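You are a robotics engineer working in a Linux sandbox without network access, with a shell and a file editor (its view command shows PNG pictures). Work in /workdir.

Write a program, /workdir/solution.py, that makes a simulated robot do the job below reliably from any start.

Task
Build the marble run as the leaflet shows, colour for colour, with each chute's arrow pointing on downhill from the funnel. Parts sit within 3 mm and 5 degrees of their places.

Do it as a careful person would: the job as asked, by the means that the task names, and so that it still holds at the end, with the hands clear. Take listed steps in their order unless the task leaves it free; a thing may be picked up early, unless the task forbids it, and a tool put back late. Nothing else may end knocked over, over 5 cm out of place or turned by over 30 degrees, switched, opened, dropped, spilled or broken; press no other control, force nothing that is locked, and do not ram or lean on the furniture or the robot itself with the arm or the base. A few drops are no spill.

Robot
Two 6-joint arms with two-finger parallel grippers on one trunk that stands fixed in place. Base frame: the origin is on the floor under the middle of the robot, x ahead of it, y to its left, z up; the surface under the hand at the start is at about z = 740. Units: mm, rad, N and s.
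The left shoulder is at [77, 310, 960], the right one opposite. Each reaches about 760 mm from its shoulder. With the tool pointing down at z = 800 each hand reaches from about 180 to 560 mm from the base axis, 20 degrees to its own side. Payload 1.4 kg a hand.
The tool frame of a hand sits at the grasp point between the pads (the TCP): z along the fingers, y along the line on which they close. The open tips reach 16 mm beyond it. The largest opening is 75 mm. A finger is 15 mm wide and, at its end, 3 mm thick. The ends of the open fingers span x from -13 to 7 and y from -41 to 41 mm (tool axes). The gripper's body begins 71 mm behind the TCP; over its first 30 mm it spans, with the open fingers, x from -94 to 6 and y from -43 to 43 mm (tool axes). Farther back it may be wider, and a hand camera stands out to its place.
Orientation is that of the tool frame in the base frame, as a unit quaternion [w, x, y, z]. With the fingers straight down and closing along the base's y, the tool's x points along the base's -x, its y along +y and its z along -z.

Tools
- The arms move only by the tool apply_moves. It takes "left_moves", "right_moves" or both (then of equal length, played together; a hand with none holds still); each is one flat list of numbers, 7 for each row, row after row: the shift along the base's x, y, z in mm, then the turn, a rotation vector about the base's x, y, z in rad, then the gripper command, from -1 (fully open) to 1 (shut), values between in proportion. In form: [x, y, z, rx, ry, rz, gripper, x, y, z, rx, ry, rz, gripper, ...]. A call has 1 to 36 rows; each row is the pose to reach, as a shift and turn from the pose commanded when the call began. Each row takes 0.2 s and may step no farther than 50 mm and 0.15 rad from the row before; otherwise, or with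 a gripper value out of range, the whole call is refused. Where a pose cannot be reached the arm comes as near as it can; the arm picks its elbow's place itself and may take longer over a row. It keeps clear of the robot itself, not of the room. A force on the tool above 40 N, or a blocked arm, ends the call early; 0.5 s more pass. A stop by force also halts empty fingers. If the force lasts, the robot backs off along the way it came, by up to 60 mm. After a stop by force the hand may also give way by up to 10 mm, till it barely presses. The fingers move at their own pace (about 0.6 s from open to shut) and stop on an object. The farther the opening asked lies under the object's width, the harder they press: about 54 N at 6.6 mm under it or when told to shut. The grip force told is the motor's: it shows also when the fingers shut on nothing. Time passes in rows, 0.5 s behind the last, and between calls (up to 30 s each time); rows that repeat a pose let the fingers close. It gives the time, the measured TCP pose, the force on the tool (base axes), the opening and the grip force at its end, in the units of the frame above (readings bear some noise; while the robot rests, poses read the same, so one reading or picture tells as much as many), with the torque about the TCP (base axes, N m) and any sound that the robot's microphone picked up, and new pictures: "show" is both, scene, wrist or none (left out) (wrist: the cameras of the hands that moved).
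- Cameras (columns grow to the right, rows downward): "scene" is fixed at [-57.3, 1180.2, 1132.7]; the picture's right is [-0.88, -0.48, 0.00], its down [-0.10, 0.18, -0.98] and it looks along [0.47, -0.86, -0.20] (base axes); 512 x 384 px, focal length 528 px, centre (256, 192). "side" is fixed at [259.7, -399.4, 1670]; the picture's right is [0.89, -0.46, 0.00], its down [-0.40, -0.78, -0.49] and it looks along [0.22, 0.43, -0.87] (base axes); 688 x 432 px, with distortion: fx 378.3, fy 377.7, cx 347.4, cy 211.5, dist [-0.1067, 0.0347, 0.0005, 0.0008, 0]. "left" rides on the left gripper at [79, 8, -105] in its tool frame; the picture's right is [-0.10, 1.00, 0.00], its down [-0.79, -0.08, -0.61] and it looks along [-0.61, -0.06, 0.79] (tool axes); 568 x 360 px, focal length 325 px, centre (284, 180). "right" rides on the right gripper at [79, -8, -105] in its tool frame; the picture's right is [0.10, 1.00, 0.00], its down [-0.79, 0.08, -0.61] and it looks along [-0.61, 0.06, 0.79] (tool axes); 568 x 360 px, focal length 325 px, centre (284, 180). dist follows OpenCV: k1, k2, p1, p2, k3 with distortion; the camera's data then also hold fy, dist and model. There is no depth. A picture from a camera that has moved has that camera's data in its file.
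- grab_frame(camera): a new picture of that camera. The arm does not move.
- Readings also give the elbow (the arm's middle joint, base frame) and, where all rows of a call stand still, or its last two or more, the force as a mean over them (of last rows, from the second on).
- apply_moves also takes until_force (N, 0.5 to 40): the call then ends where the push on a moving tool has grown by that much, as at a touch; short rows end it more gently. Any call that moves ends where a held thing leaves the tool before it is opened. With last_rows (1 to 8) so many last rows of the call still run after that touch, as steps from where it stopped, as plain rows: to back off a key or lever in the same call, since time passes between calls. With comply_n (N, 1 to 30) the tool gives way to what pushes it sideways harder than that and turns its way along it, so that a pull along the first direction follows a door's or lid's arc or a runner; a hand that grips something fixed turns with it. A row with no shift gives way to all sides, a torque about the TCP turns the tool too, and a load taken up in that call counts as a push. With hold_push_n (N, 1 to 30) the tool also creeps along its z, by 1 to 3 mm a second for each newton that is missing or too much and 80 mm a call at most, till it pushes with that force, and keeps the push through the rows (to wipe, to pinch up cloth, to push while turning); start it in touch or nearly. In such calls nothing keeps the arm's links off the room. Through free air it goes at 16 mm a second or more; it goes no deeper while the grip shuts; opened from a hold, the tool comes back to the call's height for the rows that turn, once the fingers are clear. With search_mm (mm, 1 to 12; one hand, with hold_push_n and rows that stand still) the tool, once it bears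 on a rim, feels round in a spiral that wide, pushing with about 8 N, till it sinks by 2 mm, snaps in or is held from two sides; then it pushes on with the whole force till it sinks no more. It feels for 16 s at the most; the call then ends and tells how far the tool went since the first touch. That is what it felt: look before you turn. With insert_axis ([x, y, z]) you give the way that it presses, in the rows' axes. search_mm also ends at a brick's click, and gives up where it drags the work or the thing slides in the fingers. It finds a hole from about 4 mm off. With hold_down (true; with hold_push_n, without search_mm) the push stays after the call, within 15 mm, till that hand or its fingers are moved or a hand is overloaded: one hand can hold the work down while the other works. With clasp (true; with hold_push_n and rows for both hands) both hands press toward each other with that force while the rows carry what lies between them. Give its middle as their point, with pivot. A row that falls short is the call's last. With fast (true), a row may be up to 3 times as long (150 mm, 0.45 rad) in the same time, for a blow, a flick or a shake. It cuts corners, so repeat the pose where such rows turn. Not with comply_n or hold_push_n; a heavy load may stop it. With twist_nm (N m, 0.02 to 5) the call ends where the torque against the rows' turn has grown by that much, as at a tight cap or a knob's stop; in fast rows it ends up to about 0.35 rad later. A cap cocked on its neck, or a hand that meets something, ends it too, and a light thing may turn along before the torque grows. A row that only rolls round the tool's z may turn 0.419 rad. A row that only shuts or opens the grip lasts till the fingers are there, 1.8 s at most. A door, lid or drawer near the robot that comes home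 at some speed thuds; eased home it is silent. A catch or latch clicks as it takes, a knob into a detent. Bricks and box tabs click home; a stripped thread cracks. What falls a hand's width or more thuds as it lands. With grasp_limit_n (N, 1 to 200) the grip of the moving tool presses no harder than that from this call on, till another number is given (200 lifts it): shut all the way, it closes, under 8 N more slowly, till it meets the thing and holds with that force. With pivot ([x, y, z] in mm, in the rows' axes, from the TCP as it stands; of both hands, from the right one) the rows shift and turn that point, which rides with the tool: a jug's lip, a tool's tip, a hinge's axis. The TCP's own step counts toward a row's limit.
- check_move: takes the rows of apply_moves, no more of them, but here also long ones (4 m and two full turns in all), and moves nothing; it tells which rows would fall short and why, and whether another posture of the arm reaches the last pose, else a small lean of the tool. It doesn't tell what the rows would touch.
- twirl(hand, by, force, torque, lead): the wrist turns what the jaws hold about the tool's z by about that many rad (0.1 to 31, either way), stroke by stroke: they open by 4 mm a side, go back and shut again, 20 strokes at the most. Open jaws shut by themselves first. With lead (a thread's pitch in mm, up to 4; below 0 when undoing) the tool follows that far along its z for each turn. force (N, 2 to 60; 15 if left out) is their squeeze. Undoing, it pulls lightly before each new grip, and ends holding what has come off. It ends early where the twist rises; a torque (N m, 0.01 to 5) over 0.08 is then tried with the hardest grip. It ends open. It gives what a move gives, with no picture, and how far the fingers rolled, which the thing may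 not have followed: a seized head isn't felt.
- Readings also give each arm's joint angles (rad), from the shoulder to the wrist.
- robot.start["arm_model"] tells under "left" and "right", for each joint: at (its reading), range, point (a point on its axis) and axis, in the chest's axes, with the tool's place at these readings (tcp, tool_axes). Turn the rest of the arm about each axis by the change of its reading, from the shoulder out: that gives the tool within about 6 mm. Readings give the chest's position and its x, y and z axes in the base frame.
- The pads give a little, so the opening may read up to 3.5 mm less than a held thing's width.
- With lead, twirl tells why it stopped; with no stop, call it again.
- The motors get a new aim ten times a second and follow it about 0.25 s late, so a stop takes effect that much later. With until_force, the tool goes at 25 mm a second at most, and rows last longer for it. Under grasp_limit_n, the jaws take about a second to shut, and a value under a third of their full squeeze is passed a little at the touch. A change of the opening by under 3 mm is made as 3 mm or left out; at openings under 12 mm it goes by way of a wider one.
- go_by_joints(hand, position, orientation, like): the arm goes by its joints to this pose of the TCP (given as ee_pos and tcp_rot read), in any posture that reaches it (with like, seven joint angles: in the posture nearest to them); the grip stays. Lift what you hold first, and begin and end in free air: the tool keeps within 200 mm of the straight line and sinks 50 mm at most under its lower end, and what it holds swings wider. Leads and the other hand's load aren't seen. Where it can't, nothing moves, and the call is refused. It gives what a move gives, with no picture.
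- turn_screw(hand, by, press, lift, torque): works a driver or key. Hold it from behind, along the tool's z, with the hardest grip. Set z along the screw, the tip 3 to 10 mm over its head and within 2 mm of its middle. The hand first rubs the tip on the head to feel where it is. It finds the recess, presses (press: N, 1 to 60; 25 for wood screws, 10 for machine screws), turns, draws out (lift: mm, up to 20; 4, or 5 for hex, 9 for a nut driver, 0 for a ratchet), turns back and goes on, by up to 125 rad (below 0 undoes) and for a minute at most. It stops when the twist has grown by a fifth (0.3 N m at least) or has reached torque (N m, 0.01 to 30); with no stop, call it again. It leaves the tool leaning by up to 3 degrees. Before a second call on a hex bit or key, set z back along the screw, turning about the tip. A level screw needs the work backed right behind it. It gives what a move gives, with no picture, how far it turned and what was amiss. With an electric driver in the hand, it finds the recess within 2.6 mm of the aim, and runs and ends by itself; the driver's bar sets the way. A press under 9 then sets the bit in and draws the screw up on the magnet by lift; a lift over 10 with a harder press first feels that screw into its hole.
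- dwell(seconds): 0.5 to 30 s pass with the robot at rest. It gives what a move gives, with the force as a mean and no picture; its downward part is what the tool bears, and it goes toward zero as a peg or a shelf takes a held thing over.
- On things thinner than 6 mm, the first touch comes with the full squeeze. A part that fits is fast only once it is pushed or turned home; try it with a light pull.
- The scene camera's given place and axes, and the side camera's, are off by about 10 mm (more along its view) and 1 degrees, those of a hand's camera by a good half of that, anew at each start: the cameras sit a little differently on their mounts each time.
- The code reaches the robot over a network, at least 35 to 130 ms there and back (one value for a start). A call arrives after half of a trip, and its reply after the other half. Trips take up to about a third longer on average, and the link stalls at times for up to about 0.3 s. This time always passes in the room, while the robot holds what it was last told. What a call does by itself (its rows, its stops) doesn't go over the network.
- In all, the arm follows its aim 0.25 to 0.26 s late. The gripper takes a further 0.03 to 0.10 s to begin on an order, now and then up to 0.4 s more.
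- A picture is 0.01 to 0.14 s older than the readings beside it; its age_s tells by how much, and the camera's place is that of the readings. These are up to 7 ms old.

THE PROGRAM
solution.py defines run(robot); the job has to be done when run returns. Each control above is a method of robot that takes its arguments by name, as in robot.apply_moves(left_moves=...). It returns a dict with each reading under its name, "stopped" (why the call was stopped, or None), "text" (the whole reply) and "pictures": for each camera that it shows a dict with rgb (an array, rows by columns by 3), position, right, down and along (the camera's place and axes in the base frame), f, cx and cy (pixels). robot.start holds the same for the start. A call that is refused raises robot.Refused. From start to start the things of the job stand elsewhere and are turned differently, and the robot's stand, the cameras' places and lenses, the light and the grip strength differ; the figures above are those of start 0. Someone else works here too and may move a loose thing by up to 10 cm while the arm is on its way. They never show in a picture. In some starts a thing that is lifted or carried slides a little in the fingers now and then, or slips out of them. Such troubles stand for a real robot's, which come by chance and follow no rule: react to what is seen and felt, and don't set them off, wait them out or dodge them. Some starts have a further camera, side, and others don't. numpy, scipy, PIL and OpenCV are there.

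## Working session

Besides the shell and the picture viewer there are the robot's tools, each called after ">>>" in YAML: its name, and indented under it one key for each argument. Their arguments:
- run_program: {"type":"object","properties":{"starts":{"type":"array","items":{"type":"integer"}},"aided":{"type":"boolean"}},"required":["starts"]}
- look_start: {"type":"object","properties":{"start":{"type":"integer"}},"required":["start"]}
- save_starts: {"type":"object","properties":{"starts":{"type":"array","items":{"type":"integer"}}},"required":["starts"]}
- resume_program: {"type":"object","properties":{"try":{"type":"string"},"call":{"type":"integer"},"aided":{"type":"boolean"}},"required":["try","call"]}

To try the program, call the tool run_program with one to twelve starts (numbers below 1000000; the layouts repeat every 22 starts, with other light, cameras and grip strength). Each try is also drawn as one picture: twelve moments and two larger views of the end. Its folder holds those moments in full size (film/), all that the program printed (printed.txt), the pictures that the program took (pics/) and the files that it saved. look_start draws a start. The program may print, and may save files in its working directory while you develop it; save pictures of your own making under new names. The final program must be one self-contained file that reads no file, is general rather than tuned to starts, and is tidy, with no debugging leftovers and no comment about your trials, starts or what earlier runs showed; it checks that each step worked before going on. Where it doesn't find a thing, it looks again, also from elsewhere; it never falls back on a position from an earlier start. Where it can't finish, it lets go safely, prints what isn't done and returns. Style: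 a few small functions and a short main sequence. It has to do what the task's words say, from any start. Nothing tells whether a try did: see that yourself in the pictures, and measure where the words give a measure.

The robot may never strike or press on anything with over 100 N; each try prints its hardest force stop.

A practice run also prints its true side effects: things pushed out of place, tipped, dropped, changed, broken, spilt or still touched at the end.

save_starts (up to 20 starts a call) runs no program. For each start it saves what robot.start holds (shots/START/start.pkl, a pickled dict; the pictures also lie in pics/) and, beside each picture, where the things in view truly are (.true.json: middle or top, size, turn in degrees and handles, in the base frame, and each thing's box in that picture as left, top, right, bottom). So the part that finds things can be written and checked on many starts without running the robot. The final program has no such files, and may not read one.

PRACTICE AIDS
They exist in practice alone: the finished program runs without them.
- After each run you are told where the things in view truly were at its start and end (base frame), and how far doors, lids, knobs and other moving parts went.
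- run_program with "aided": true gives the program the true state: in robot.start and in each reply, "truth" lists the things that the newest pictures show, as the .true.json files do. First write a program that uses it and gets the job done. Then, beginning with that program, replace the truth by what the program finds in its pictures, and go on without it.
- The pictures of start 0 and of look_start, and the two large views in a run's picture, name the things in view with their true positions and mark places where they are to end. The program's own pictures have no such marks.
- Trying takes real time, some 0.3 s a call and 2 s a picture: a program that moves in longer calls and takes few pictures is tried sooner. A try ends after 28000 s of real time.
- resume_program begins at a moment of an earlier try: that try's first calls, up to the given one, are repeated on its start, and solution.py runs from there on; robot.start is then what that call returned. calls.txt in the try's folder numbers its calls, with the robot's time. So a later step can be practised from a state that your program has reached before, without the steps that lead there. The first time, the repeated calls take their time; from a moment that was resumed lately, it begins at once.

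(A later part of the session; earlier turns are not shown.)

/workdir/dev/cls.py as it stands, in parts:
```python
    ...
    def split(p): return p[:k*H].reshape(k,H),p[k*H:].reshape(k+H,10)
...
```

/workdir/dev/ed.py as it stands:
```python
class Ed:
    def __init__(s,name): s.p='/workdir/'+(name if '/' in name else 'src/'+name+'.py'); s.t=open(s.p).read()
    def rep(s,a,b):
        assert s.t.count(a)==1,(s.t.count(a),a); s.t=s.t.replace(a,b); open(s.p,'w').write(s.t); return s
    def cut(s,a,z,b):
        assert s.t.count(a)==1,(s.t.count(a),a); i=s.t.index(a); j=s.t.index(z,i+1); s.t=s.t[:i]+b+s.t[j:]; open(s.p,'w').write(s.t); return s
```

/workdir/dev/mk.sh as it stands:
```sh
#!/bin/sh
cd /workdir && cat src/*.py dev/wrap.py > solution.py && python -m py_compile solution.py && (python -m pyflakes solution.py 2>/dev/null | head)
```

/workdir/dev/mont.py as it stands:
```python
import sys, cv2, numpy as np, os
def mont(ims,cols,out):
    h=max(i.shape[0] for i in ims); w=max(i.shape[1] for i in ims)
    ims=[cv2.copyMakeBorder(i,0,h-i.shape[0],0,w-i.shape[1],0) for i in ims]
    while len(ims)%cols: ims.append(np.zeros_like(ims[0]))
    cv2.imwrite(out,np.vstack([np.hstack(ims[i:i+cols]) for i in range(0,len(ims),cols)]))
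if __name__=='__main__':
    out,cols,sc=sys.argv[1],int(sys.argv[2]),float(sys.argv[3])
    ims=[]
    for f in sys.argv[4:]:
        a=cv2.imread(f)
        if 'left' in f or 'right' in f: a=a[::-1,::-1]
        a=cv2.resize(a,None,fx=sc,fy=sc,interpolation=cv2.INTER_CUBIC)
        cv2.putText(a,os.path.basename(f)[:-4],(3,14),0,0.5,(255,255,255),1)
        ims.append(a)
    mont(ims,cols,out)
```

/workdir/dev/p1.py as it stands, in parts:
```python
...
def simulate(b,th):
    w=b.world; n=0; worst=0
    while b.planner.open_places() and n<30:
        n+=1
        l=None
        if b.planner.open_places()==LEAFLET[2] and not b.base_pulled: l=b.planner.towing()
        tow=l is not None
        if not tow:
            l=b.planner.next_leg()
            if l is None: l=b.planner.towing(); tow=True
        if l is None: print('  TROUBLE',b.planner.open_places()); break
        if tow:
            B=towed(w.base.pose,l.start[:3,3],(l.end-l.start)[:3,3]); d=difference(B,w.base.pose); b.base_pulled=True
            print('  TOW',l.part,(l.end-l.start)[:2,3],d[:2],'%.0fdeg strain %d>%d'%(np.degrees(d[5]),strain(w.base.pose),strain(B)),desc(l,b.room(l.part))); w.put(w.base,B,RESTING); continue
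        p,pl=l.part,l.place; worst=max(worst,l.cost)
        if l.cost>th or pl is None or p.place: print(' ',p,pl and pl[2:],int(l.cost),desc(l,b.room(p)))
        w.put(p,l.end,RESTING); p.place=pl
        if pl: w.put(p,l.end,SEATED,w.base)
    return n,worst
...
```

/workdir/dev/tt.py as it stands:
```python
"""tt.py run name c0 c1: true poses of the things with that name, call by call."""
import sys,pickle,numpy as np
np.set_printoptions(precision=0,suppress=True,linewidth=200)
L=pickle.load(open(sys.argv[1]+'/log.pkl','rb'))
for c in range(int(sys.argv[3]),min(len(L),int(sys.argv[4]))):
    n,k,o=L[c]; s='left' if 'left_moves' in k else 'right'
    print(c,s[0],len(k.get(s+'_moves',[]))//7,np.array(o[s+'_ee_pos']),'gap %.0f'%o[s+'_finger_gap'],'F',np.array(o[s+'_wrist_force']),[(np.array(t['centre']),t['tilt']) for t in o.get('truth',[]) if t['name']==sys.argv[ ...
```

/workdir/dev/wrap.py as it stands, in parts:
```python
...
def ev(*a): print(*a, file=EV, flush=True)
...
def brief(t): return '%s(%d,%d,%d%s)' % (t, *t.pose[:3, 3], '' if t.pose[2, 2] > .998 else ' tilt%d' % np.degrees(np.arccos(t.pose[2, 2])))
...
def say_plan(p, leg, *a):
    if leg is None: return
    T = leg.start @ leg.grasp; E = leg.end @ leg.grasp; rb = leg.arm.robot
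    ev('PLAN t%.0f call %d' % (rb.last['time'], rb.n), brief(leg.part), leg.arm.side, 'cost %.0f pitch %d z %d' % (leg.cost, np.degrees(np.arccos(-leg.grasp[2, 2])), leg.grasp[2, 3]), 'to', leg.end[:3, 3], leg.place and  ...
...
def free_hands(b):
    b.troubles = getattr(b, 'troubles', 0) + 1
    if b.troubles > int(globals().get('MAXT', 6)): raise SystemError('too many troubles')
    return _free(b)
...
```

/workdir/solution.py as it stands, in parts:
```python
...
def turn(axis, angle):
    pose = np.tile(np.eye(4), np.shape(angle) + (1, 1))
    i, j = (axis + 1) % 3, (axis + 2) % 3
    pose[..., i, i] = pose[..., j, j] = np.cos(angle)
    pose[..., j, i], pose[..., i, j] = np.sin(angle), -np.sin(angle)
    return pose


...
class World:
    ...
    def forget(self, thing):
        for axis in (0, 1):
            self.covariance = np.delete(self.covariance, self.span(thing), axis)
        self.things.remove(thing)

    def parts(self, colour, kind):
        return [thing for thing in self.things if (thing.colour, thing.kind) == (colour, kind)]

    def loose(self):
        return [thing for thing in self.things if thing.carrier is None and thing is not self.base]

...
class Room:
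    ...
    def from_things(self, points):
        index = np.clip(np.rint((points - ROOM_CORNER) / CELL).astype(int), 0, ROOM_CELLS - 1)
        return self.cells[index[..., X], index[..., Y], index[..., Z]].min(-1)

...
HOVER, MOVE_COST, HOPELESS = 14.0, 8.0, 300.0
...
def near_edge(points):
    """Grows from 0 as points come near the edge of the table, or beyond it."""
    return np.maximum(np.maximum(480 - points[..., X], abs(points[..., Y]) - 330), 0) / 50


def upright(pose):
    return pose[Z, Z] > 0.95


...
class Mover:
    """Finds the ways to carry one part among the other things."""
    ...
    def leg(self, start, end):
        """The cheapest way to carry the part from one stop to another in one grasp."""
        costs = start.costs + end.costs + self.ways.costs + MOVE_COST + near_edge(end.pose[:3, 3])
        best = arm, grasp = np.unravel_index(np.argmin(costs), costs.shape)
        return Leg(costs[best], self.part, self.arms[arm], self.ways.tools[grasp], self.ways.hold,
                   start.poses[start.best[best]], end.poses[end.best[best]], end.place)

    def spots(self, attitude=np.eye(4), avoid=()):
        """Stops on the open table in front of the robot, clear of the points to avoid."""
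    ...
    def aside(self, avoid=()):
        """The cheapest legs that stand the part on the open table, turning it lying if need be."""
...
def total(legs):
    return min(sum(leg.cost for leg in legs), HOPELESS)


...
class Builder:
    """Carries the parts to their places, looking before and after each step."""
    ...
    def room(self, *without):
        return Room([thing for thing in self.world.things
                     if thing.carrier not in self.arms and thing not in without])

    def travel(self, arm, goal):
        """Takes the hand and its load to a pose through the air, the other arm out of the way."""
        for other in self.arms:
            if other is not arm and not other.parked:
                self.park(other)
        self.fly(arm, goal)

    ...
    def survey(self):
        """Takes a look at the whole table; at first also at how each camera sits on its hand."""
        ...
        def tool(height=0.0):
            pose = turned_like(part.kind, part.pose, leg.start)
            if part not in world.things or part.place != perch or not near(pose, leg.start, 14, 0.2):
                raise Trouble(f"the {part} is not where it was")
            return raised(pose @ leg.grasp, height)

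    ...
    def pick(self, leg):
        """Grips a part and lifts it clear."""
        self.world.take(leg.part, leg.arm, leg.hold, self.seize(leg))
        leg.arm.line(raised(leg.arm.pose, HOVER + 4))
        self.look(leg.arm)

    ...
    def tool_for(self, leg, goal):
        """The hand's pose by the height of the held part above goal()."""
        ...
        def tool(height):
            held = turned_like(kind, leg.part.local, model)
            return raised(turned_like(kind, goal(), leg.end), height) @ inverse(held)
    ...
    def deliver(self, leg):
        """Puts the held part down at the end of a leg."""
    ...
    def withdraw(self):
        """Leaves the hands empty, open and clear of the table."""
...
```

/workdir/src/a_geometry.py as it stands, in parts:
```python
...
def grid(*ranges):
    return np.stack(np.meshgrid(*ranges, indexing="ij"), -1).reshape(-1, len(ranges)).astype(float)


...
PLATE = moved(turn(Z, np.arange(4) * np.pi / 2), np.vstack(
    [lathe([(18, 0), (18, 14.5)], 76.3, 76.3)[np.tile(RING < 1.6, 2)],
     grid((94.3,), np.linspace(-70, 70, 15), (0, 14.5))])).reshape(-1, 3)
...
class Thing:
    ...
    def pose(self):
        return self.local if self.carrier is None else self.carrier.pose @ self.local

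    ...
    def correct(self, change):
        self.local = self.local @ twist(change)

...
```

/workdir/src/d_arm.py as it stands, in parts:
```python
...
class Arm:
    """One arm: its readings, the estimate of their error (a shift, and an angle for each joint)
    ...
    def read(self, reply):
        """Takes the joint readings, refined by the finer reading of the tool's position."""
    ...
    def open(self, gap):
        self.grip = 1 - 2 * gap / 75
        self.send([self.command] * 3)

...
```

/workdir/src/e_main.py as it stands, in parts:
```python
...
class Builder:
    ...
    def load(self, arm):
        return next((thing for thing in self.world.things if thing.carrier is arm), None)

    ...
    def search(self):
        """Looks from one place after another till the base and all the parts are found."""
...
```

```bash
cd /workdir; grep -v '^    move' runs/023_start8/ev.txt | awk '/PLAN.*green column/{n++} n>=1' | cut -c1-250 | sed -n '1,4p;12,75p'
```

```text
PLAN t217 call 113 green column(531,170,739) left cost 9 pitch 31 z 51 to [535.3  78.9 760.5] (('green',), 0) margins 1.30 1.11
  look 40 (call 117) l 0.2s corr [-0.2  0.   3.9] 0.5deg
  look 41 (call 119) l 0.2s corr [ 0.6 -1.9 -0.7] 0.3deg
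   homed 1.4 [-0.7  0.6 -1. ]
  look 47 (call 134) l 0.2s corr [-0.3 -0.  -1.2] 0.2deg held s1.00 chg 0.3mm 0.2deg viserr [-1.2 -0.6 -0.1]
  look 48 (call 138) l 0.2s corr [0.5 0.8 0.5] 0.2deg held s1.00 chg 0.1mm 0.1deg viserr [-0.7 -0.6 -0. ]
  look 49 (call 140) l 0.2s corr [0.1 0.1 0. ] 0.0deg held s1.00 chg 0.1mm 0.1deg viserr [-1.3 -1.3  0.3]
   homed 0.5 [ 0.2 -0.4 -0.2 -0.2 -0.1  0. ]
  look 50 (call 143) l 0.2s corr [0.2 0.2 0.6] 0.1deg held s0.99 chg 0.4mm 0.1deg viserr [-0.4 -0.9  0. ]
  look 51 (call 145) l 0.2s corr [-0.  -0.7 -0.5] 0.1deg ~green column(536,79,760)>green column(535,79,760)
   CARRIED green column(535,79,760) seated [-0.2 -0.2 -0.3]
PLAN t269 call 146 blue column(407,-40,740) right cost 10 pitch 48 z 37 to [647.2 -29.5 808. ] (('blue',), 1) margins 0.69 0.63
  look 52 (call 150) r 0.2s corr [-0.7 -2.  -0.5] 0.3deg ?pink turret a264 v0.26 f0.50 s0.53
  look 53 (call 152) r 0.2s corr [ 0.1 -0.1  0.1] 0.1deg ?white base a7076 v0.54 f0.65 s0.42
  look 54 (call 154) r 0.2s corr [-0.  -0.4 -0.1] 0.1deg ?white base a7378 v0.55 f0.65 s0.43
   homed 0.8 [ 0.7  0.3 -0.3]
  look 55 (call 157) r 0.2s corr [-0.2 -0.2 -0.6] 0.1deg ?white base a9113 v0.59 f0.71 s0.52 ?pink turret a254 v0.25 f0.45 s0.36 held s0.97 chg 0.7mm 0.4deg viserr [-0.1 -2.   0. ]
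   picked gap 34.6
  look 56 (call 159) r 0.1s corr [0.4 6.3 1.3] 0.4deg held s0.94 chg 0.4mm 0.3deg viserr [-0.1  1.2 -0.7]
  look 57 (call 161) r 0.1s corr [-0.  -0.5 -0.5] 0.2deg held s0.99 chg 0.8mm 0.2deg viserr [ 0.5  0.2 -0.5]
  look 58 (call 166) r 0.1s corr [ 0.7 -1.   0.1] 0.1deg held s0.97 chg 0.1mm 0.0deg viserr [ 0.   0.5 -0.6]
  look 59 (call 168) r 0.1s corr [ 0.2 -0.2  0.1] 0.0deg held s0.99 chg 0.0mm 0.0deg viserr [ 0.6  0.3 -0.6]
   homed 0.5 [-0.4  0.   0.1 -0.1 -0.1  0. ]
  look 60 (call 171) r 0.1s corr [ 0.1 -0.5  0.9] 0.1deg held s0.95 chg 0.7mm 0.1deg viserr [ 1.  -0.  -0.7]
  look 61 (call 173) r 0.1s corr [-0.1  0.4 -0.2] 0.1deg ~blue column(647,-30,807)>blue column(647,-30,806)
   CARRIED blue column(647,-30,806) seated [ 0.4 -0.  -1. ]
PLAN t318 call 174 red column(471,231,740) left cost 10 pitch 45 z 38 to [646.7  79.9 808.1] (('red',), 1) margins 0.66 0.68
  look 62 (call 178) l 0.2s corr [ 2.  -0.8  1.3] 0.4deg
  look 63 (call 180) l 0.2s corr [-0.5 -0.7  0.2] 0.2deg ?white base a9648 v0.79 f0.79 s0.53
   homed 1.7 [ 1.5  0.6 -0.7]
  look 64 (call 183) l 0.2s corr [-0.1  1.1 -0.3] 0.2deg ?white base a11969 v0.74 f0.82 s0.55 held s0.91 chg 0.9mm 0.2deg viserr [-0.6  0.5  0.1]
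   picked gap 34.3
  look 65 (call 185) l 0.2s corr [ 0.4  1.3 -1. ] 0.2deg held s0.90 chg 0.2mm 0.5deg viserr [ 0.4 -0.7  0.4]
  look 66 (call 187) l 0.1s corr [-0.9 -2.2 -0.2] 0.2deg held s0.87 chg 0.7mm 0.3deg viserr [ 0.9 -0.4 -0.4]
  look 67 (call 191) l 0.2s corr [ 0.1  1.  -0.7] 0.1deg ?red column a5251 v0.58 f0.87 s0.59 held s0.91 chg 0.1mm 0.3deg viserr [ 0.2 -0.5 -0.1]
   homed 0.8 [-0.4 -0.7  0.1 -0.1  0.3  0. ]
  look 68 (call 194) l 0.1s corr [0.1 0.1 0.7] 0.2deg held s0.86 chg 0.5mm 0.2deg viserr [ 0.3 -1.9 -0.3]
  look 69 (call 196) l 0.2s corr [ 0.7  0.2 -0.2] 0.1deg ~red column(647,80,808)>red column(647,80,807) ?red column a7483 v0.75 f0.87 s0.58
   CARRIED red column(647,80,807) seated [-0.5 -0.4 -0.8]
PLAN t362 call 197 yellow column(538,-30,760) right cost -25 pitch 31 z 51 to [488.8 -20.7 760. ] None margins 0.95 1.20
  look 70 (call 201) r 0.2s corr [ 0.3 -2.5  0.4] 0.3deg ?pink turret a1207 v0.55 f0.61 s0.33
  look 71 (call 203) r 0.2s corr [ 0.4 -0.4  0.1] 0.1deg ?pink turret a861 v0.25 f0.57 s0.39
  look 72 (call 208) r 0.2s corr [-0.7  1.5 -0.5] 0.2deg ?pink turret a435 v0.17 f0.37 s0.19
  look 73 (call 211) r 0.2s corr [-0.  -0.2 -0. ] 0.0deg ?pink turret a1018 v0.35 f0.61 s0.38
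   homed 0.7 [-0.6 -0.2  0.2]
  look 74 (call 214) r 0.2s corr [ 0.4 -0.9 -0.9] 0.2deg ?pink turret a1585 v0.67 f0.68 s0.45
  look 75 (call 216) r 0.2s corr [-0.1 -0.5 -0.2] 0.1deg
  look 76 (call 218) r 0.2s corr [-0.2 -0.3  0.2] 0.0deg
  look 77 (call 220) r 0.2s corr [-0.2 -0.   0.4] 0.1deg
   TOWED white base(560,25,740) yaw -99 strain 607
PLAN t402 call 221 teal chute(580,-329,739) right cost 11 pitch 27 z 43 to [ 550. -330.  740.] None margins 0.68 0.71
  look 78 (call 224) r 0.1s corr [1.2 5.4 1.3] 0.2deg
  look 79 (call 226) r 0.1s corr [0.2 1.2 1.5] 0.2deg
  look 80 (call 228) r 0.1s corr [-0.   0.3  0.3] 0.1deg
   homed 0.6 [ 0.1 -0.6 -0.2]
   arrow 516
  look 81 (call 231) r 0.1s corr [0. 0. 0.] 0.0deg held s1.00 chg 1.3mm 0.8deg viserr [ 1.3 -1.3  1. ]
   picked gap 34.6
  look 82 (call 234) r 0.2s corr [-0.9 -3.  -0.3] 0.8deg ?white base a4514 v0.34 f0.75 s0.51 held s1.00 chg 1.0mm 0.5deg viserr [ 1.9 -0.2  0.8]
  look 83 (call 236) r 0.2s corr [ 0.1 -2.3 -0.1] 0.2deg ?white base a3053 v0.21 f0.67 s0.42 held s0.98 chg 1.8mm 0.1deg viserr [ 0.2  2.  -1.2]
  look 84 (call 238) r 0.2s corr [0.1 0.1 0.2] 0.1deg held s1.00 chg 0.3mm 0.5deg viserr [ 0.6  1.3 -0.5]
  look 85 (call 240) r 0.2s corr [ 1.4  0.6 -0.5] 0.3deg
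   CARRIED teal chute(551,-330,738) staged 
PLAN t442 call 241 teal chute(551,-330,738) right cost 9 pitch 27 z 43 to [507.   35.2 808.3] (('yellow', 'green'), 1) margins 1.15 0.95
  look 86 (call 244) r 0.1s corr [2.1 0.6 1.7] 1.2deg
  look 87 (call 246) r 0.1s corr [0.6 2.1 0.1] 0.2deg
  look 88 (call 249) r 0.1s corr [-0.3 -1.  -0.3] 0.1deg
   homed 1.1 [-0.2  0.6  0.9]
```

```bash
cd /workdir; grep -v '^    move' runs/023_start8/ev.txt | awk '/look 88 /{n++} n>=1' | cut -c1-220 | sed -n '3,52p'; python dev/tt.py runs/023_start8 "green column" 250 345 | grep array | cut -c1-120 | awk 'NR%2==1'
```

```text
   arrow 704
  look 89 (call 252) r 0.3s corr [-0.3 -0.1 -0.5] 0.1deg held s1.00 chg 14.3mm 10.4deg viserr [ 0.6 -2.5  5.3]
   picked gap 34.3
  look 90 (call 254) r 0.2s corr [-3.9 -2.3 -2.3] 0.7deg ?pink turret a944 v0.95 f0.78 s0.57 held s0.99 chg 0.4mm 0.6deg viserr [ 1.6 -0.   4.6]
  look 91 (call 256) r 0.2s corr [-1.5  1.4  1. ] 0.3deg held s1.00 chg 0.5mm 0.6deg viserr [ 2.  -0.1  4.8]
  look 92 (call 258) r 0.2s corr [ 0.   0.2 -0.1] 0.1deg held s0.98 chg 0.4mm 0.3deg viserr [ 2.1 -0.6  5. ]
  look 93 (call 263) r 0.2s corr [ 0.4 -0.6 -0.6] 0.1deg held s0.99 chg 0.1mm 0.1deg viserr [ 1.7 -0.7  4.1]
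  look 94 (call 266) r 0.2s corr [-0.1 -0.2 -0.1] 0.0deg held s0.96 chg 0.2mm 0.2deg viserr [ 1.5 -0.8  4.2]
   homed 0.9 [-0.2  0.3 -0.4 -0.5  0.4  0.4]
  look 95 (call 269) r 0.5s corr [ 0.4 -0.6  0.7] 0.3deg held s0.82 chg 0.4mm 0.5deg viserr [ 1.4 -0.8  4.1]
  look 96 (call 272) r 0.2s corr [ 0.3 -0.6 -1.4] 0.2deg held s0.96 chg 0.5mm 0.6deg viserr [ 0.8 -1.2  3.8]
  look 97 (call 277) r 0.2s corr [-0.3  0.5  0.4] 0.1deg held s0.99 chg 0.3mm 0.5deg viserr [ 0.6 -0.2  4.3]
   homed 0.7 [-0.1  0.5 -0.3  0.1  0.4  0.1]
  look 98 (call 280) r 0.4s corr [ 0.3 -0.1  0.8] 0.2deg held s0.82 chg 0.2mm 0.2deg viserr [ 1.5 -0.9  3.6]
  look 99 (call 283) r 0.2s corr [-1.   1.3 -0.3] 0.2deg held s0.98 chg 0.4mm 0.4deg viserr [ 1.  -1.1  3.9]
  look 100 (call 285) r 0.2s corr [ 0.1 -0.3 -0.6] 0.0deg held s0.99 chg 0.1mm 0.1deg viserr [ 0.9 -0.4  4.8]
   homed 0.5 [ 0.3  0.1 -0.3  0.2  0.1  0.1]
  look 101 (call 288) r 0.5s corr [ 0.1 -0.3  0.1] 0.1deg held s0.80 chg 0.5mm 0.4deg viserr [ 1.  -1.5  3.7]
  look 102 (call 291) r 0.2s corr [ 0.3 -0.6 -1. ] 0.2deg held s0.95 chg 0.4mm 0.2deg viserr [ 1.3 -0.8  4.4]
  look 103 (call 296) r 0.2s corr [ 0.5 -0.1  0.7] 0.1deg held s0.94 chg 1.0mm 1.0deg viserr [ 1.4 -0.6  3.2]
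  look 104 (call 301) r 0.2s corr [-0.4  0.9  0.4] 0.1deg held s0.98 chg 0.9mm 0.8deg viserr [ 1.3 -0.4  4.7]
  look 105 (call 306) r 0.2s corr [-0.   0.3  0.1] 0.1deg held s0.98 chg 1.3mm 1.3deg viserr [ 1.6 -0.7  3.5]
   homed 2.3 [-1.3 -0.8  0.3 -1.1 -0.9  0.8]
  look 106 (call 313) r 0.4s corr [-0.3  0.3  0.4] 0.2deg held s0.71 chg 0.3mm 0.7deg viserr [ 1.4 -1.1  3.1]
  look 107 (call 316) r 0.2s corr [ 0.  -0.  -0.4] 0.0deg ?green column a1838 v0.66 f0.81 s0.16 held s0.99 chg 1.7mm 1.2deg viserr [ 0.2 -0.7  3.8]
  look 108 (call 321) r 0.2s corr [-0.1  0.  -0.4] 0.1deg ?green column a1450 v0.57 f0.88 s0.22 held s1.00 chg 0.6mm 0.2deg viserr [ 0.5 -0.5  4.3]
  look 109 (call 326) r 0.2s corr [ 1.  -1.3 -0.2] 0.2deg ?green column a1760 v0.67 f0.78 s0.20 ?pink turret a858 v0.65 f0.76 s0.59 held s1.00 chg 0.4mm 0.3deg viserr [ 0.7 -0.7  3.6]
  look 110 (call 329) r 0.2s corr [-0.2  0.1  0.1] 0.0deg ?green column a1547 v0.61 f0.84 s0.22 held s1.00 chg 0.5mm 0.2deg viserr [ 1.2 -0.8  4.4]
   homed 0.8 [ 0.5  0.3 -0.2  0.3  0.3 -0.2]
  look 111 (call 332) r 0.2s corr [-1.   1.4  0.3] 0.2deg ?green column a2095 v0.67 f0.78 s0.28 ?pink turret a1002 v0.86 f0.76 s0.59 held s0.87 chg 1.5mm 0.9deg viserr [0.4 0.2 3. ]
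TROUBLE the teal chute does not go down
PLAN t561 call 333 teal chute(517,43,836) right cost 11 pitch 22 z 42 to [430. 150. 740.] None margins 0.71 0.75
  look 112 (call 335) r 0.2s corr [ 0.8 -5.4 -0.4] 0.5deg -green column(515,89,760) held s0.99 chg 0.9mm 1.0deg viserr [0.5 0.4 4.4]
  look 113 (call 337) r 0.2s corr [-0.4 -0.6 -0.1] 0.2deg held s0.95 chg 0.6mm 0.7deg viserr [0.5 0.  4.5]
  look 114 (call 339) r 0.1s corr [-1.3  1.7  0.6] 0.2deg held s0.98 chg 0.3mm 0.9deg viserr [-0.  -0.5  3.2]
  look 115 (call 341) r 0.1s corr [-0.1  0.4  0.3] 0.1deg held s0.97 chg 0.7mm 0.4deg viserr [ 0.3 -0.5  3.6]
  look 116 (call 343) r 0.2s corr [-1.1 -1.4 -0.3] 0.1deg
   CARRIED teal chute(435,158,741) staged 
  look 117 (call 347) r 0.4s corr [1.4 3.6 3.6] 0.2deg +green column(612,4,759 tilt89)
TROUBLE no part can be brought to its place
  look 118 (call 353) l 0.2s corr [-1.5 -2.4  0.3] 0.6deg
  look 119 (call 355) l 0.2s corr [-0.2 -3.3  4. ] 0.4deg ~red column(513,382,739)>red column(511,378,740)
  look 120 (call 359) r 0.2s corr [ 0.3 -2.9  0.1] 0.4deg
  look 121 (call 361) r 0.2s corr [1.4 2.4 6.4] 0.2deg
errors [ -4.6 -11.1   2.7   0.4   0.   -0.1   0.2   1.3  -0.3] [ 8.  -3.9  8.2  0.4 -0.1  0.8  0.7 -0.3 -0.3] 15
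TROUBLE no part can be brought to its place
  look 122 (call 367) l 0.2s corr [ 0.9  3.6 -3.9] 0.4deg
  look 123 (call 369) l 0.2s corr [ 1.4 -2.5  2.8] 0.4deg
  look 124 (call 373) r 0.2s corr [-0.5 -1.6 -4.9] 0.4deg
  look 125 (call 375) r 0.2s corr [0.7 1.8 4.8] 0.4deg
252 r 1 [ 487. -327.  800.] gap 34 F [-0. -0. -4.] [(array([514.,  90., 789.]), 0)]
256 r 1 [492. -18. 885.] gap 34 F [-0.  0.  0.] [(array([514.,  90., 789.]), 0)]
263 r 1 [496. -18. 875.] gap 34 F [3. 2. 1.] [(array([514.,  90., 789.]), 0)]
269 r 1 [498. -14. 863.] gap 34 F [5. 2. 5.] [(array([516.,  92., 790.]), 5)]
277 r 1 [493. -19. 869.] gap 34 F [-0. -0.  0.] [(array([513.,  89., 790.]), 2)]
283 r 1 [498. -16. 876.] gap 34 F [-2. -1.  2.] [(array([515.,  91., 789.]), 0)]
288 r 1 [499. -14. 863.] gap 34 F [6. 2. 4.] [(array([516.,  92., 790.]), 5)]
296 r 1 [492. -18. 868.] gap 34 F [3. 3. 1.] [(array([512.,  90., 790.]), 2)]
306 r 1 [493. -19. 865.] gap 34 F [-3. -2. -1.] [(array([513.,  90., 789.]), 1)]
316 r 1 [501. -14. 874.] gap 34 F [-0.  0.  3.] [(array([520.,  98., 800.]), 6)]
326 r 1 [499. -15. 877.] gap 34 F [ 0. -0.  0.] [(array([520.,  97., 800.]), 8)]
332 r 1 [503. -12. 867.] gap 34 F [8. 4. 2.] [(array([521.,  99., 799.]), 2)]
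337 r 1 [422. 100. 808.] gap 34 F [-0. -2.  2.] [(array([580.,  -3., 762.]), 90)]
341 r 1 [430. 106. 793.] gap 34 F [-2. -1.  3.] [(array([580.,  -3., 762.]), 90)]
```

```bash
cd /workdir; python dev/tt.py runs/023_start8 "teal chute" 244 333 | grep array | cut -c1-120 | awk 'NR<9 || NR%3==0'; python - <<'EOF'
import pickle
L=pickle.load(open('/workdir/runs/023_start8/log.pkl','rb'))
for c in (249,252,263,269,313):
    print(c,[t for t in L[c][2]['truth'] if t['name']=='teal chute'])
EOF
python dev/mont.py tmp/m.png 3 0.75 runs/023_start8/v{088,089,090,094,095,106,107,111,117}.jpg
```

```text
244 r 1 [ 489. -324.  836.] gap 54 F [ 0. -1.  2.] [(array([ 545., -330.,  769.]), 0)]
246 r 1 [ 491. -327.  788.] gap 54 F [-0.  1.  2.] [(array([ 545., -330.,  769.]), 0)]
249 r 1 [ 488. -328.  784.] gap 54 F [-3.  0.  0.] [(array([ 545., -330.,  769.]), 0)]
252 r 1 [ 487. -327.  800.] gap 34 F [-0. -0. -4.] [(array([ 547., -342.,  783.]), 1)]
254 r 1 [486. -18. 913.] gap 34 F [6. 5. 0.] [(array([501.,  36., 889.]), 6)]
256 r 1 [492. -18. 885.] gap 34 F [-0.  0.  0.] [(array([504.,  39., 863.]), 5)]
258 r 1 [495. -20. 869.] gap 34 F [-6. -2. -0.] [(array([507.,  37., 846.]), 6)]
263 r 1 [496. -18. 875.] gap 34 F [3. 2. 1.] [(array([509.,  38., 852.]), 6)]
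266 r 1 [495. -18. 872.] gap 34 F [-3. -1. -1.] [(array([508.,  37., 849.]), 6)]
277 r 1 [493. -19. 869.] gap 34 F [-0. -0.  0.] [(array([505.,  36., 846.]), 6)]
285 r 1 [497. -17. 875.] gap 34 F [2. 1. 1.] [(array([509.,  39., 852.]), 5)]
296 r 1 [492. -18. 868.] gap 34 F [3. 3. 1.] [(array([505.,  37., 845.]), 6)]
313 r 1 [498. -16. 862.] gap 34 F [ 1. -0.  4.] [(array([511.,  41., 841.]), 4)]
326 r 1 [499. -15. 877.] gap 34 F [ 0. -0.  0.] [(array([513.,  40., 855.]), 4)]
249 [{'name': 'teal chute', 'centre': [545.0, -330.0, 769.0], 'size': [145.0, 35.0, 58.0], 'yaw': 0.0, 'tilt': 0, 'foot_top_z': [740.0, 798.0]}]
252 [{'name': 'teal chute', 'centre': [547.0, -342.0, 783.0], 'size': [145.0, 35.0, 58.0], 'yaw': -9.0, 'tilt': 1, 'foot_top_z': [753.0, 813.0]}]
263 [{'name': 'teal chute', 'centre': [509.0, 38.0, 852.0], 'size': [145.0, 35.0, 58.0], 'yaw': 81.0, 'tilt': 6, 'foot_top_z': [816.0, 887.0]}]
269 [{'name': 'teal chute', 'centre': [511.0, 41.0, 842.0], 'size': [145.0, 35.0, 58.0], 'yaw': 81.0, 'tilt': 5, 'foot_top_z': [807.0, 876.0]}]
313 [{'name': 'teal chute', 'centre': [511.0, 41.0, 841.0], 'size': [145.0, 35.0, 58.0], 'yaw': 82.0, 'tilt': 4, 'foot_top_z': [807.0, 875.0]}]
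```

View /workdir/tmp/m.png

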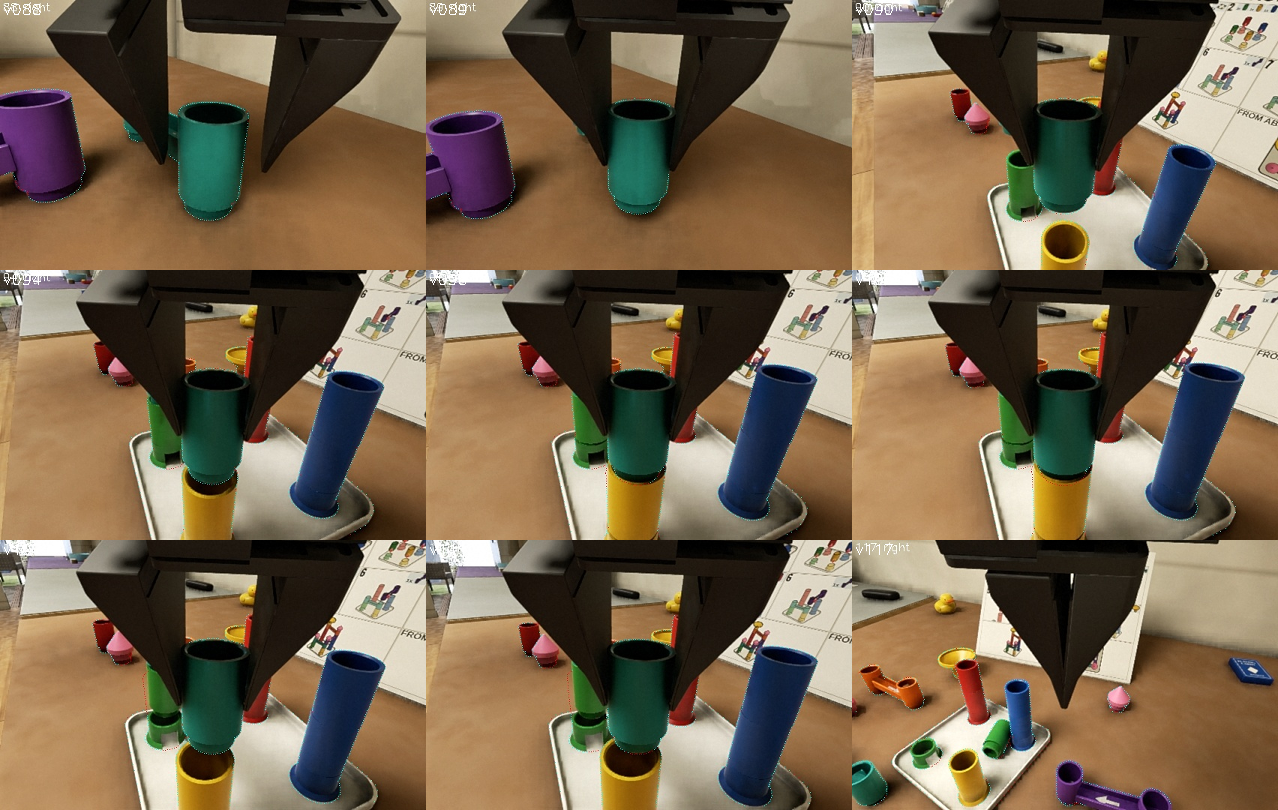

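```bash
cd /workdir; export OPENBLAS_NUM_THREADS=1; cat > dev/ch.py <<'EOF'
"""chute grasps: heading before and after closing, true tilts while carried"""
import sys,pickle,glob; sys.path.insert(0,'dev')
for f in sorted(glob.glob('src/*.py')): exec(compile(open(f).read(),f,'exec'))
import re
rows=[]
for run in sys.argv[1:]:
    L=pickle.load(open(run+'/log.pkl','rb')); E=pickle.load(open(run+'/events.pkl','rb')); txt=open(run+'/ev.txt').read()
    er=[np.array(x.split(),float) for x in re.findall(r'\[(.*?)\]',re.search(r'errors .*',txt)[0])]
    for i,e in enumerate(E):
        if e[0]!='take' or 'chute' not in e[3]: continue
        a=Arm(type('F',(),dict(start=L[e[1]][2])),e[2]); x=er[e[2]=='right']; a.correct(np.r_[x[:3],np.radians(x[3:])])
        looks=[f[1] for f in E[:i] if f[0]=='look'][-1:]
        for f in E[i+1:]:
            if f[0]!='look': break
            looks.append(f[1])
        out=[]
        for c in looks:
            a.read(L[c][2]); t=[t for t in L[c][2].get('truth',[]) if t['name']==e[3]]
            if not t: continue
            t=t[0]; yaw=t['yaw']+(180 if e[5][0]>0 else 0); y=a.pose[:3,1]; h=np.degrees(np.arctan2(-y[0],y[1]))
            out.append(((yaw-h+180)%360-180,t['tilt']))
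        rows.append((abs(out[0][0]),'%s %s %s: %.0f > %s'%(run[5:],e[3][:4],e[2][0],out[0][0],' '.join('%.0f/%d'%o for o in out[1:5]))+' n%d'%len(out)))
for r in sorted(rows): print(r[1])
EOF
python dev/ch.py runs/02[0-3]*
```

```text
021_start1 teal r: 10 > 11/0 11/2 11/1 10/1 n6
020_start0 teal r: 20 > 20/1 20/1 19/1 19/0 n7
021_start2 teal r: -30 > -24/1 -24/2 -24/2 -24/1 n29
021_start3 teal r: 31 > 25/1 81/19 49/19 64/19 n98
022_start6 teal r: 39 > 32/1 31/2 32/2 32/1 n8
021_start4 teal r: 39 > 29/0 29/4 29/3 29/3 n8
023_start13 teal r: 40 > 29/0 29/1 29/0 28/0 n8
023_start8 teal r: 40 > 31/1 30/6 31/5 30/6 n28
022_start5 teal r: 40 > 30/0 30/4 30/2 29/1 n8
022_start3 teal r: 41 > 30/0 30/4 30/2 30/1 n7
022_start6 oran r: 41 > 32/2 32/1 32/2 31/1 n7
022_start7 teal r: 41 > 29/1 28/2 28/1 28/1 n7
023_start9 teal r: 41 > 32/1 31/1 32/1 32/4 n7
023_start9 purp r: -50 > -50/0 -50/0 -49/1 -49/1 n9
022_start5 purp r: -50 > -51/1 -50/1 -50/1 -50/1 n9
023_start13 purp r: -51 > -51/0 -51/0 -50/0 -50/0 n7
022_start7 purp r: -58 > -57/3 -60/5 -59/1 -59/1 n6
021_start4 purp r: -60 > -59/1 -60/0 -59/0 -59/1 n6
023_start8 teal r: 60 > 59/3 60/0 60/0 60/0 n5
020_start0 purp r: -61 > -61/0 -62/6 -61/1 -62/2 n8
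023_start13 oran l: -69 > -69/1 -69/2 -69/1 -69/1 n14
022_start6 purp r: -70 > -70/1 -71/1 -70/1 -70/0 n7
021_start1 purp r: -79 > -79/0 -79/2 -80/1 -79/1 n7
021_start2 purp r: -80 > -80/1 -80/2 -80/1 -80/1 n6
022_start3 purp r: -80 > -80/1 -80/2 -80/2 -80/2 n7
020_start0 oran l: -81 > -80/0 -81/1 -81/1 -81/1 n8
021_start4 oran l: -83 > -83/1 -82/1 -83/1 -83/1 n17
023_start9 oran l: -89 > -89/1 -90/1 -89/2 -89/2 n9
022_start3 oran l: -89 > -90/1 -90/2 -90/1 -90/1 n13
022_start6 oran l: 99 > 100/1 100/3 100/3 100/3 n6
021_start2 oran l: 101 > 101/0 101/2 101/1 100/1 n8
021_start1 oran l: 103 > 103/1 104/1 103/0 104/1 n8
022_start7 oran l: 111 > 111/0 111/1 111/0 111/1 n9
022_start7 oran l: 111 > 111/1 111/2 111/2 111/2 n29
021_start2 teal l: -129 > -131/1 -131/3 -131/3 -131/3 n6
023_start13 teal r: 129 > 133/3 132/2 132/2 133/1 n5
022_start6 teal r: 130 > 134/1 133/2 133/2 133/2 n6
022_start5 teal r: 130 > 138/1 137/2 138/2 138/2 n5
021_start3 teal r: 130 > 133/1 133/1 132/1 n4
022_start3 teal r: 130 > 133/1 133/0 133/0 132/0 n5
021_start4 teal r: 130 > 129/1 130/2 129/2 n4
022_start7 teal r: 131 > 131/0 131/3 131/3 131/3 n5
021_start1 teal r: 131 > 135/2 121/22 123/1 123/1 n5
023_start9 teal r: 132 > 133/1 115/37 120/2 120/1 n5
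020_start0 teal r: 132 > 138/1 138/3 138/1 n4
023_start8 teal r: 140 > 141/1 141/1 140/1 140/2 n5
```

```bash
cd /workdir; cat > tmp/e1.py <<'EOF'
import sys; sys.path.insert(0,'dev')
from ed import Ed
c=Ed('c_planning')
c.rep('''                    cost + ((pitch - 30) / 22) ** 2 + 4 * (kind == "chute" and abs(np.cos(heading)) > 0.8))
                   for line, heading, pitch in product(hold.lines, headings, pitches)
                   for depth, cost in hold.depths.items()]
''','''                    cost + ((pitch - 30) / 22) ** 2 + (skew_cost(line, heading) if kind == "chute" else 0))
                   for line, heading, pitch in product(hold.lines, headings, pitches)
                   for depth, cost in hold.depths.items()]
''')
c.rep('''@lru_cache(None)
def grasps(''','''def skew_cost(line, heading):
    """A chute is held across its length: else a finger meets the trough or hides the other tube."""
    angle = np.degrees(np.arccos(-np.sign(line[X]) * np.cos(heading)))
    return np.interp(angle, (40, 50, 60, 110, 120, 130), (60, 2, 0, 0, 3, 25))


@lru_cache(None)
def grasps(''')
a=Ed('a_geometry')
a.rep('''    "base": [(x, y, 7, 26, 7.5) for x, y in grid(*[np.linspace(-72, 72, 6)] * 2)]
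''','''    "base": [(x, y, 2, 25, 2) for x, y in grid(*[np.linspace(-70, 70, 6)] * 2)]
            + [(0.97 * x, 0.97 * y, 7, 7, 7.5) for x, y, z in PLATE if z == 0]
''')
EOF
python tmp/e1.py && sh dev/mk.sh; export OPENBLAS_NUM_THREADS=1; sed -i 's/if l.cost>th or pl is None or p.place:/if l.cost>th or pl is None or p.place or (p.kind=="chute" and os.environ.get("CH")):/' dev/p1.py; (CH=1 TH=16 ERR=-2 python dev/p1.py 9 13 6 21 8 3 > tmp/a.txt 2>&1 & CH=1 TH=16 ERR=2 python dev/p1.py 0 14 18 15 7 10 > tmp/b.txt 2>&1; wait); cat tmp/a.txt tmp/b.txt | grep -v TOW | cut -c1-140 | sed "s/[()',]//g"
```

```text
== layout 9
  teal chute None 11 r p45 z59 616-198740 c28 m0.91 j-0.3-0.3 > 460210740 c40 m0.65 j0.30.4
  teal chute yellow green 1 10 l p27 z53 460210740 c37 m0.81 j-0.4-1.1 > 54155808 c28 m0.59 j0.30.5
  red column None 14 r p59 z47 716-87740 c14 m0.34 j0.30.2 > 490210740 c14 m0.69 j-0.1-0.1
  purple chute blue yellow 2 11 r p36 z53 535-205740 c29 m0.74 j-0.6-1.1 > 584-9856 c29 m0.59 j0.20.3
  orange chute red blue 3 12 l p54 z57 614265740 c31 m1.14 j-0.2-0.2 > 64933904 c36 m0.46 j0.10.1
  legs 17 time 14.5
== layout 13
  red column red 0 18 r p66 z56 712-142740 c6 m0.71 j-0.2-0.1 > 66680760 c12 m0.36 j-0.0-0.0
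  teal chute None 11 r p27 z53 585-261740 c26 m0.59 j-0.3-0.7 > 520-360740 c37 m0.76 j0.51.3
  teal chute yellow green 1 10 r p27 z53 520-360740 c24 m1.02 j-0.4-0.9 > 52512808 c28 m0.68 j-0.0-0.1
  purple chute blue yellow 2 10 r p27 z43 522-253740 c27 m1.02 j-0.3-0.7 > 575-47856 c21 m0.48 j0.20.4
  orange chute red blue 3 11 l p54 z57 601261740 c37 m1.09 j-0.3-0.2 > 6353904 c35 m0.53 j0.10.1
  legs 16 time 9.6
== layout 6
  teal chute None 10 r p36 z53 619-173740 c32 m0.68 j-0.2-0.3 > 490-90740 c31 m0.76 j0.50.8
  teal chute yellow green 1 9 l p36 z53 490-90740 c34 m0.98 j-0.2-0.2 > 53866808 c29 m0.75 j0.40.6
  red column red 2 20 r p66 z56 749-110740 c6 m0.34 j-0.0-0.0 > 66170856 c21 m0.34 j0.10.0
  purple chute blue yellow 2 9 r p36 z53 536-206740 c35 m1.20 j-0.3-0.4 > 565-6856 c29 m0.65 j0.10.2
  orange chute red blue 3 12 l p54 z57 615269740 c37 m1.10 j-0.1-0.1 > 63820904 c36 m0.39 j-0.1-0.1
  pink turret yellow 3 108 r p59 z37 772-194740 c4 m0.10 j-0.0-0.0 > 51517904 c21 m1.22 j-0.1-0.1
  legs 16 time 33.9
== layout 21
  teal chute None 11 r p27 z53 607-254740 c36 m0.56 j-0.3-0.5 > 490-360740 c37 m0.74 j0.51.3
  teal chute yellow green 1 9 r p27 z53 490-360740 c37 m0.98 j-0.4-0.9 > 496-13808 c29 m0.82 j0.10.3
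  purple chute blue yellow 2 10 r p27 z43 532-241740 c27 m0.94 j-0.3-0.7 > 561-55856 c21 m0.48 j0.40.8
  orange chute red blue 3 11 l p45 z59 616203740 c40 m0.98 j-0.3-0.3 > 60310904 c35 m0.54 j0.20.2
  pink turret blue 4 17 r p56 z32 744-191740 c9 m0.29 j0.00.0 > 615-43952 c17 m0.64 j0.10.0
  legs 16 time 8.9
== layout 8
  teal chute None 9 r p36 z53 617-174740 c29 m0.86 j0.00.1 > 580-330740 c37 m1.18 j-0.0-0.0
  red column red 0 114 r p70 z63 750-21740 c3 m0.10 j0.10.0 > 64479760 c8 m0.66 j-0.1-0.1
  teal chute None 11 r p18 z54 580-330740 c37 m0.62 j-0.2-0.7 > 460-330740 c37 m0.58 j0.31.3
  teal chute yellow green 1 10 r p27 z53 460-330740 c37 m0.85 j-0.4-1.0 > 49731808 c28 m0.81 j-0.1-0.3
  purple chute blue yellow 2 10 r p27 z43 550-200740 c20 m0.73 j-0.4-0.8 > 539-33856 c21 m0.70 j0.10.2
  orange chute red blue 3 11 l p54 z50 602274740 c28 m1.08 j-0.2-0.2 > 6058904 c30 m0.51 j0.00.0
  pink turret yellow 3 86 r p58 z35 764-168740 c7 m0.04 j-0.0-0.0 > 485-21904 c19 m1.03 j-0.0-0.0
  legs 17 time 26.3
== layout 3
  red column red 0 22 l p66 z61 72321740 c8 m0.33 j0.10.0 > 626105760 c21 m0.89 j-0.0-0.0
  teal chute None 11 r p27 z53 600-210740 c37 m0.61 j-0.2-0.4 > 460-330740 c37 m0.63 j0.51.4
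  teal chute yellow green 1 10 r p27 z53 460-330740 c37 m0.85 j-0.4-1.0 > 47860808 c29 m0.81 j-0.2-0.4
  purple chute blue yellow 2 9 r p27 z43 534-196740 c27 m0.71 j-0.4-1.0 > 518-6856 c22 m0.72 j0.10.2
  orange chute red blue 3 10 l p45 z59 612307740 c40 m0.98 j-0.2-0.2 > 58434904 c35 m0.60 j0.10.1
  legs 16 time 10.7
== layout 0
  teal chute None 11 r p27 z53 619-158740 c32 m0.57 j-0.2-0.4 > 490-330740 c37 m0.60 j0.51.3
  teal chute yellow green 1 10 r p27 z53 490-330740 c37 m0.95 j-0.4-1.0 > 48645808 c29 m0.88 j-0.2-0.3
  purple chute blue yellow 2 9 r p27 z43 548-204740 c27 m0.97 j-0.3-0.7 > 528-20856 c21 m0.77 j0.10.2
  orange chute red blue 3 10 l p45 z59 615252740 c28 m1.24 j-0.0-0.0 > 59321904 c36 m0.71 j-0.0-0.0
  legs 16 time 8.6
== layout 14
  red column red 0 17 r p66 z56 722-105740 c6 m0.65 j-0.5-0.2 > 649127760 c13 m0.41 j0.00.0
  teal chute None 11 r p27 z53 633-198740 c37 m0.53 j-0.2-0.4 > 490-300740 c25 m0.65 j0.51.3
  teal chute yellow green 1 10 r p36 z53 490-300740 c37 m0.88 j-0.6-1.1 > 52863808 c29 m0.81 j0.10.2
  purple chute blue yellow 2 13 r p45 z52 541-185740 c35 m0.74 j-0.8-1.2 > 59524856 c29 m0.65 j0.60.7
  orange chute red blue 3 10 l p45 z59 631300740 c26 m1.16 j-0.2-0.2 > 63492904 c36 m0.69 j0.30.3
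  legs 16 time 10.2
== layout 18
  teal chute None 10 r p27 z53 608-175740 c33 m0.72 j-0.2-0.4 > 490-330740 c24 m0.95 j0.40.8
  teal chute yellow green 1 11 r p18 z54 490-330740 c37 m0.41 j-0.3-1.6 > 51221808 c29 m0.56 j-0.1-0.2
  purple chute blue yellow 2 9 r p27 z43 537-239740 c27 m1.09 j-0.3-0.6 > 557-42856 c21 m0.71 j0.20.3
  orange chute red blue 3 11 l p54 z57 625217740 c22 m1.04 j-0.0-0.0 > 6202904 c35 m0.81 j0.10.0
  legs 16 time 9.4
== layout 15
  teal chute None 11 r p36 z53 570-341740 c15 m1.11 j-0.4-0.6 > 460210740 c24 m0.52 j0.40.6
  teal chute yellow green 1 11 l p27 z43 460210740 c27 m0.50 j-0.5-1.5 > 477-112808 c19 m0.73 j0.20.4
  purple chute blue yellow 2 10 r p27 z43 507-377740 c27 m1.15 j-0.2-0.5 > 543-153856 c22 m0.57 j0.41.0
  orange chute red blue 3 10 r p45 z52 564137740 c37 m0.77 j-0.2-0.2 > 584-87904 c30 m0.82 j0.40.4
  legs 15 time 9.2
== layout 7
  teal chute None 10 r p27 z53 614-225740 c37 m0.76 j-0.2-0.4 > 490-330740 c37 m0.60 j0.51.3
  teal chute yellow green 1 10 r p27 z53 490-330740 c37 m0.95 j-0.4-1.0 > 49175808 c29 m0.81 j-0.1-0.3
  purple chute blue yellow 2 10 r p27 z43 539-163740 c27 m0.77 j-0.4-1.0 > 53712856 c21 m0.68 j0.10.2
  orange chute red blue 3 10 l p45 z52 622269740 c36 m1.18 j-0.1-0.1 > 60058904 c30 m0.53 j0.10.1
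  legs 15 time 9.2
== layout 10
  teal chute None 11 r p27 z53 619-171740 c25 m0.61 j-0.2-0.4 > 490-330740 c37 m0.60 j0.51.3
  teal chute yellow green 1 10 r p27 z53 490-330740 c37 m0.95 j-0.4-1.0 > 49232808 c29 m0.74 j0.20.4
  purple chute blue yellow 2 11 r p36 z53 548-212740 c23 m1.08 j-0.4-0.6 > 5666856 c29 m0.46 j0.61.0
  orange chute red blue 3 10 l p36 z53 617270740 c37 m0.76 j-0.5-0.7 > 59180904 c30 m0.76 j0.20.2
  legs 16 time 9.2
```

```bash
cd /workdir; cat > dev/drop.py <<'EOF'

# ================= drop scenario
def scenario(robot):
    b = Builder(robot); w = b.world; b.survey(); b.search(); rng = np.random.default_rng(int(robot.start['left_ee_pos'][0] * 10))
    for colour, kind in DROPS:
        part = min((p for p in w.parts(colour, kind) if upright(p.pose)), key=lambda p: p.pose[0, 3], default=None)
        if part is None: continue
        ev('=== DROP', part)
        try:
            m = Mover(part, b.arms, w.things); legs = [m.leg(m.start, s) for s in m.spots()]
            legs = [l for l in legs if l.cost < 14]; leg = max(legs, key=lambda l: m.room.from_things(l.end[None, :3, 3] + (0, 0, 10)) + rng.random() * 5 - 20 * near_edge(l.end[:3, 3]))
            b.pick(leg); tool = b.tool_for(leg, lambda: leg.end); T = tool(rng.uniform(*HEIGHT)); T = T @ turn(Y, rng.choice([-1, 1]) * TILT)
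            b.travel(leg.arm, T); leg.arm.open(leg.hold.opening); leg.arm.open(0); w.forget(part)
        except Trouble: b.free_hands(); continue
        for k in range(5):
            try:
                b.search(); bad = [p for p in w.loose() if not upright(p.pose)]
                ev('   truth', [(t['name'], t['centre'], t['tilt'], t['yaw']) for t in robot.last.get('truth', []) if t['tilt'] > 5 and 'leaf' not in t['name']], 'found', [brief(p) for p in bad], len(w.things))
                if not bad: break
                t0 = time.process_time(); legs = Mover(bad[0], b.arms, w.things).aside(); ev('   legs', [int(min(l.cost, 999)) for l in legs], 'cpu %.0f' % (time.process_time() - t0))
                if total(legs) >= HOPELESS: break
                say_plan(None, legs[0]); b.pick(legs[0]); b.deliver(legs[0])
            except Trouble: b.free_hands()
    b.withdraw()
_run = scenario; MAXT = 12
EOF
cat > dev/mkd.sh <<'EOF'
#!/bin/sh
cd /workdir && (cat src/*.py dev/wrap.py dev/drop.py; echo "$1") > solution.py && python -m py_compile solution.py
EOF
sh dev/mkd.sh 'HEIGHT=(70,110); TILT=0.35; DROPS=[("blue","column"),("pink","turret"),("teal","chute"),("yellow","funnel"),("green","column")]'
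```

```text
(no output)
```

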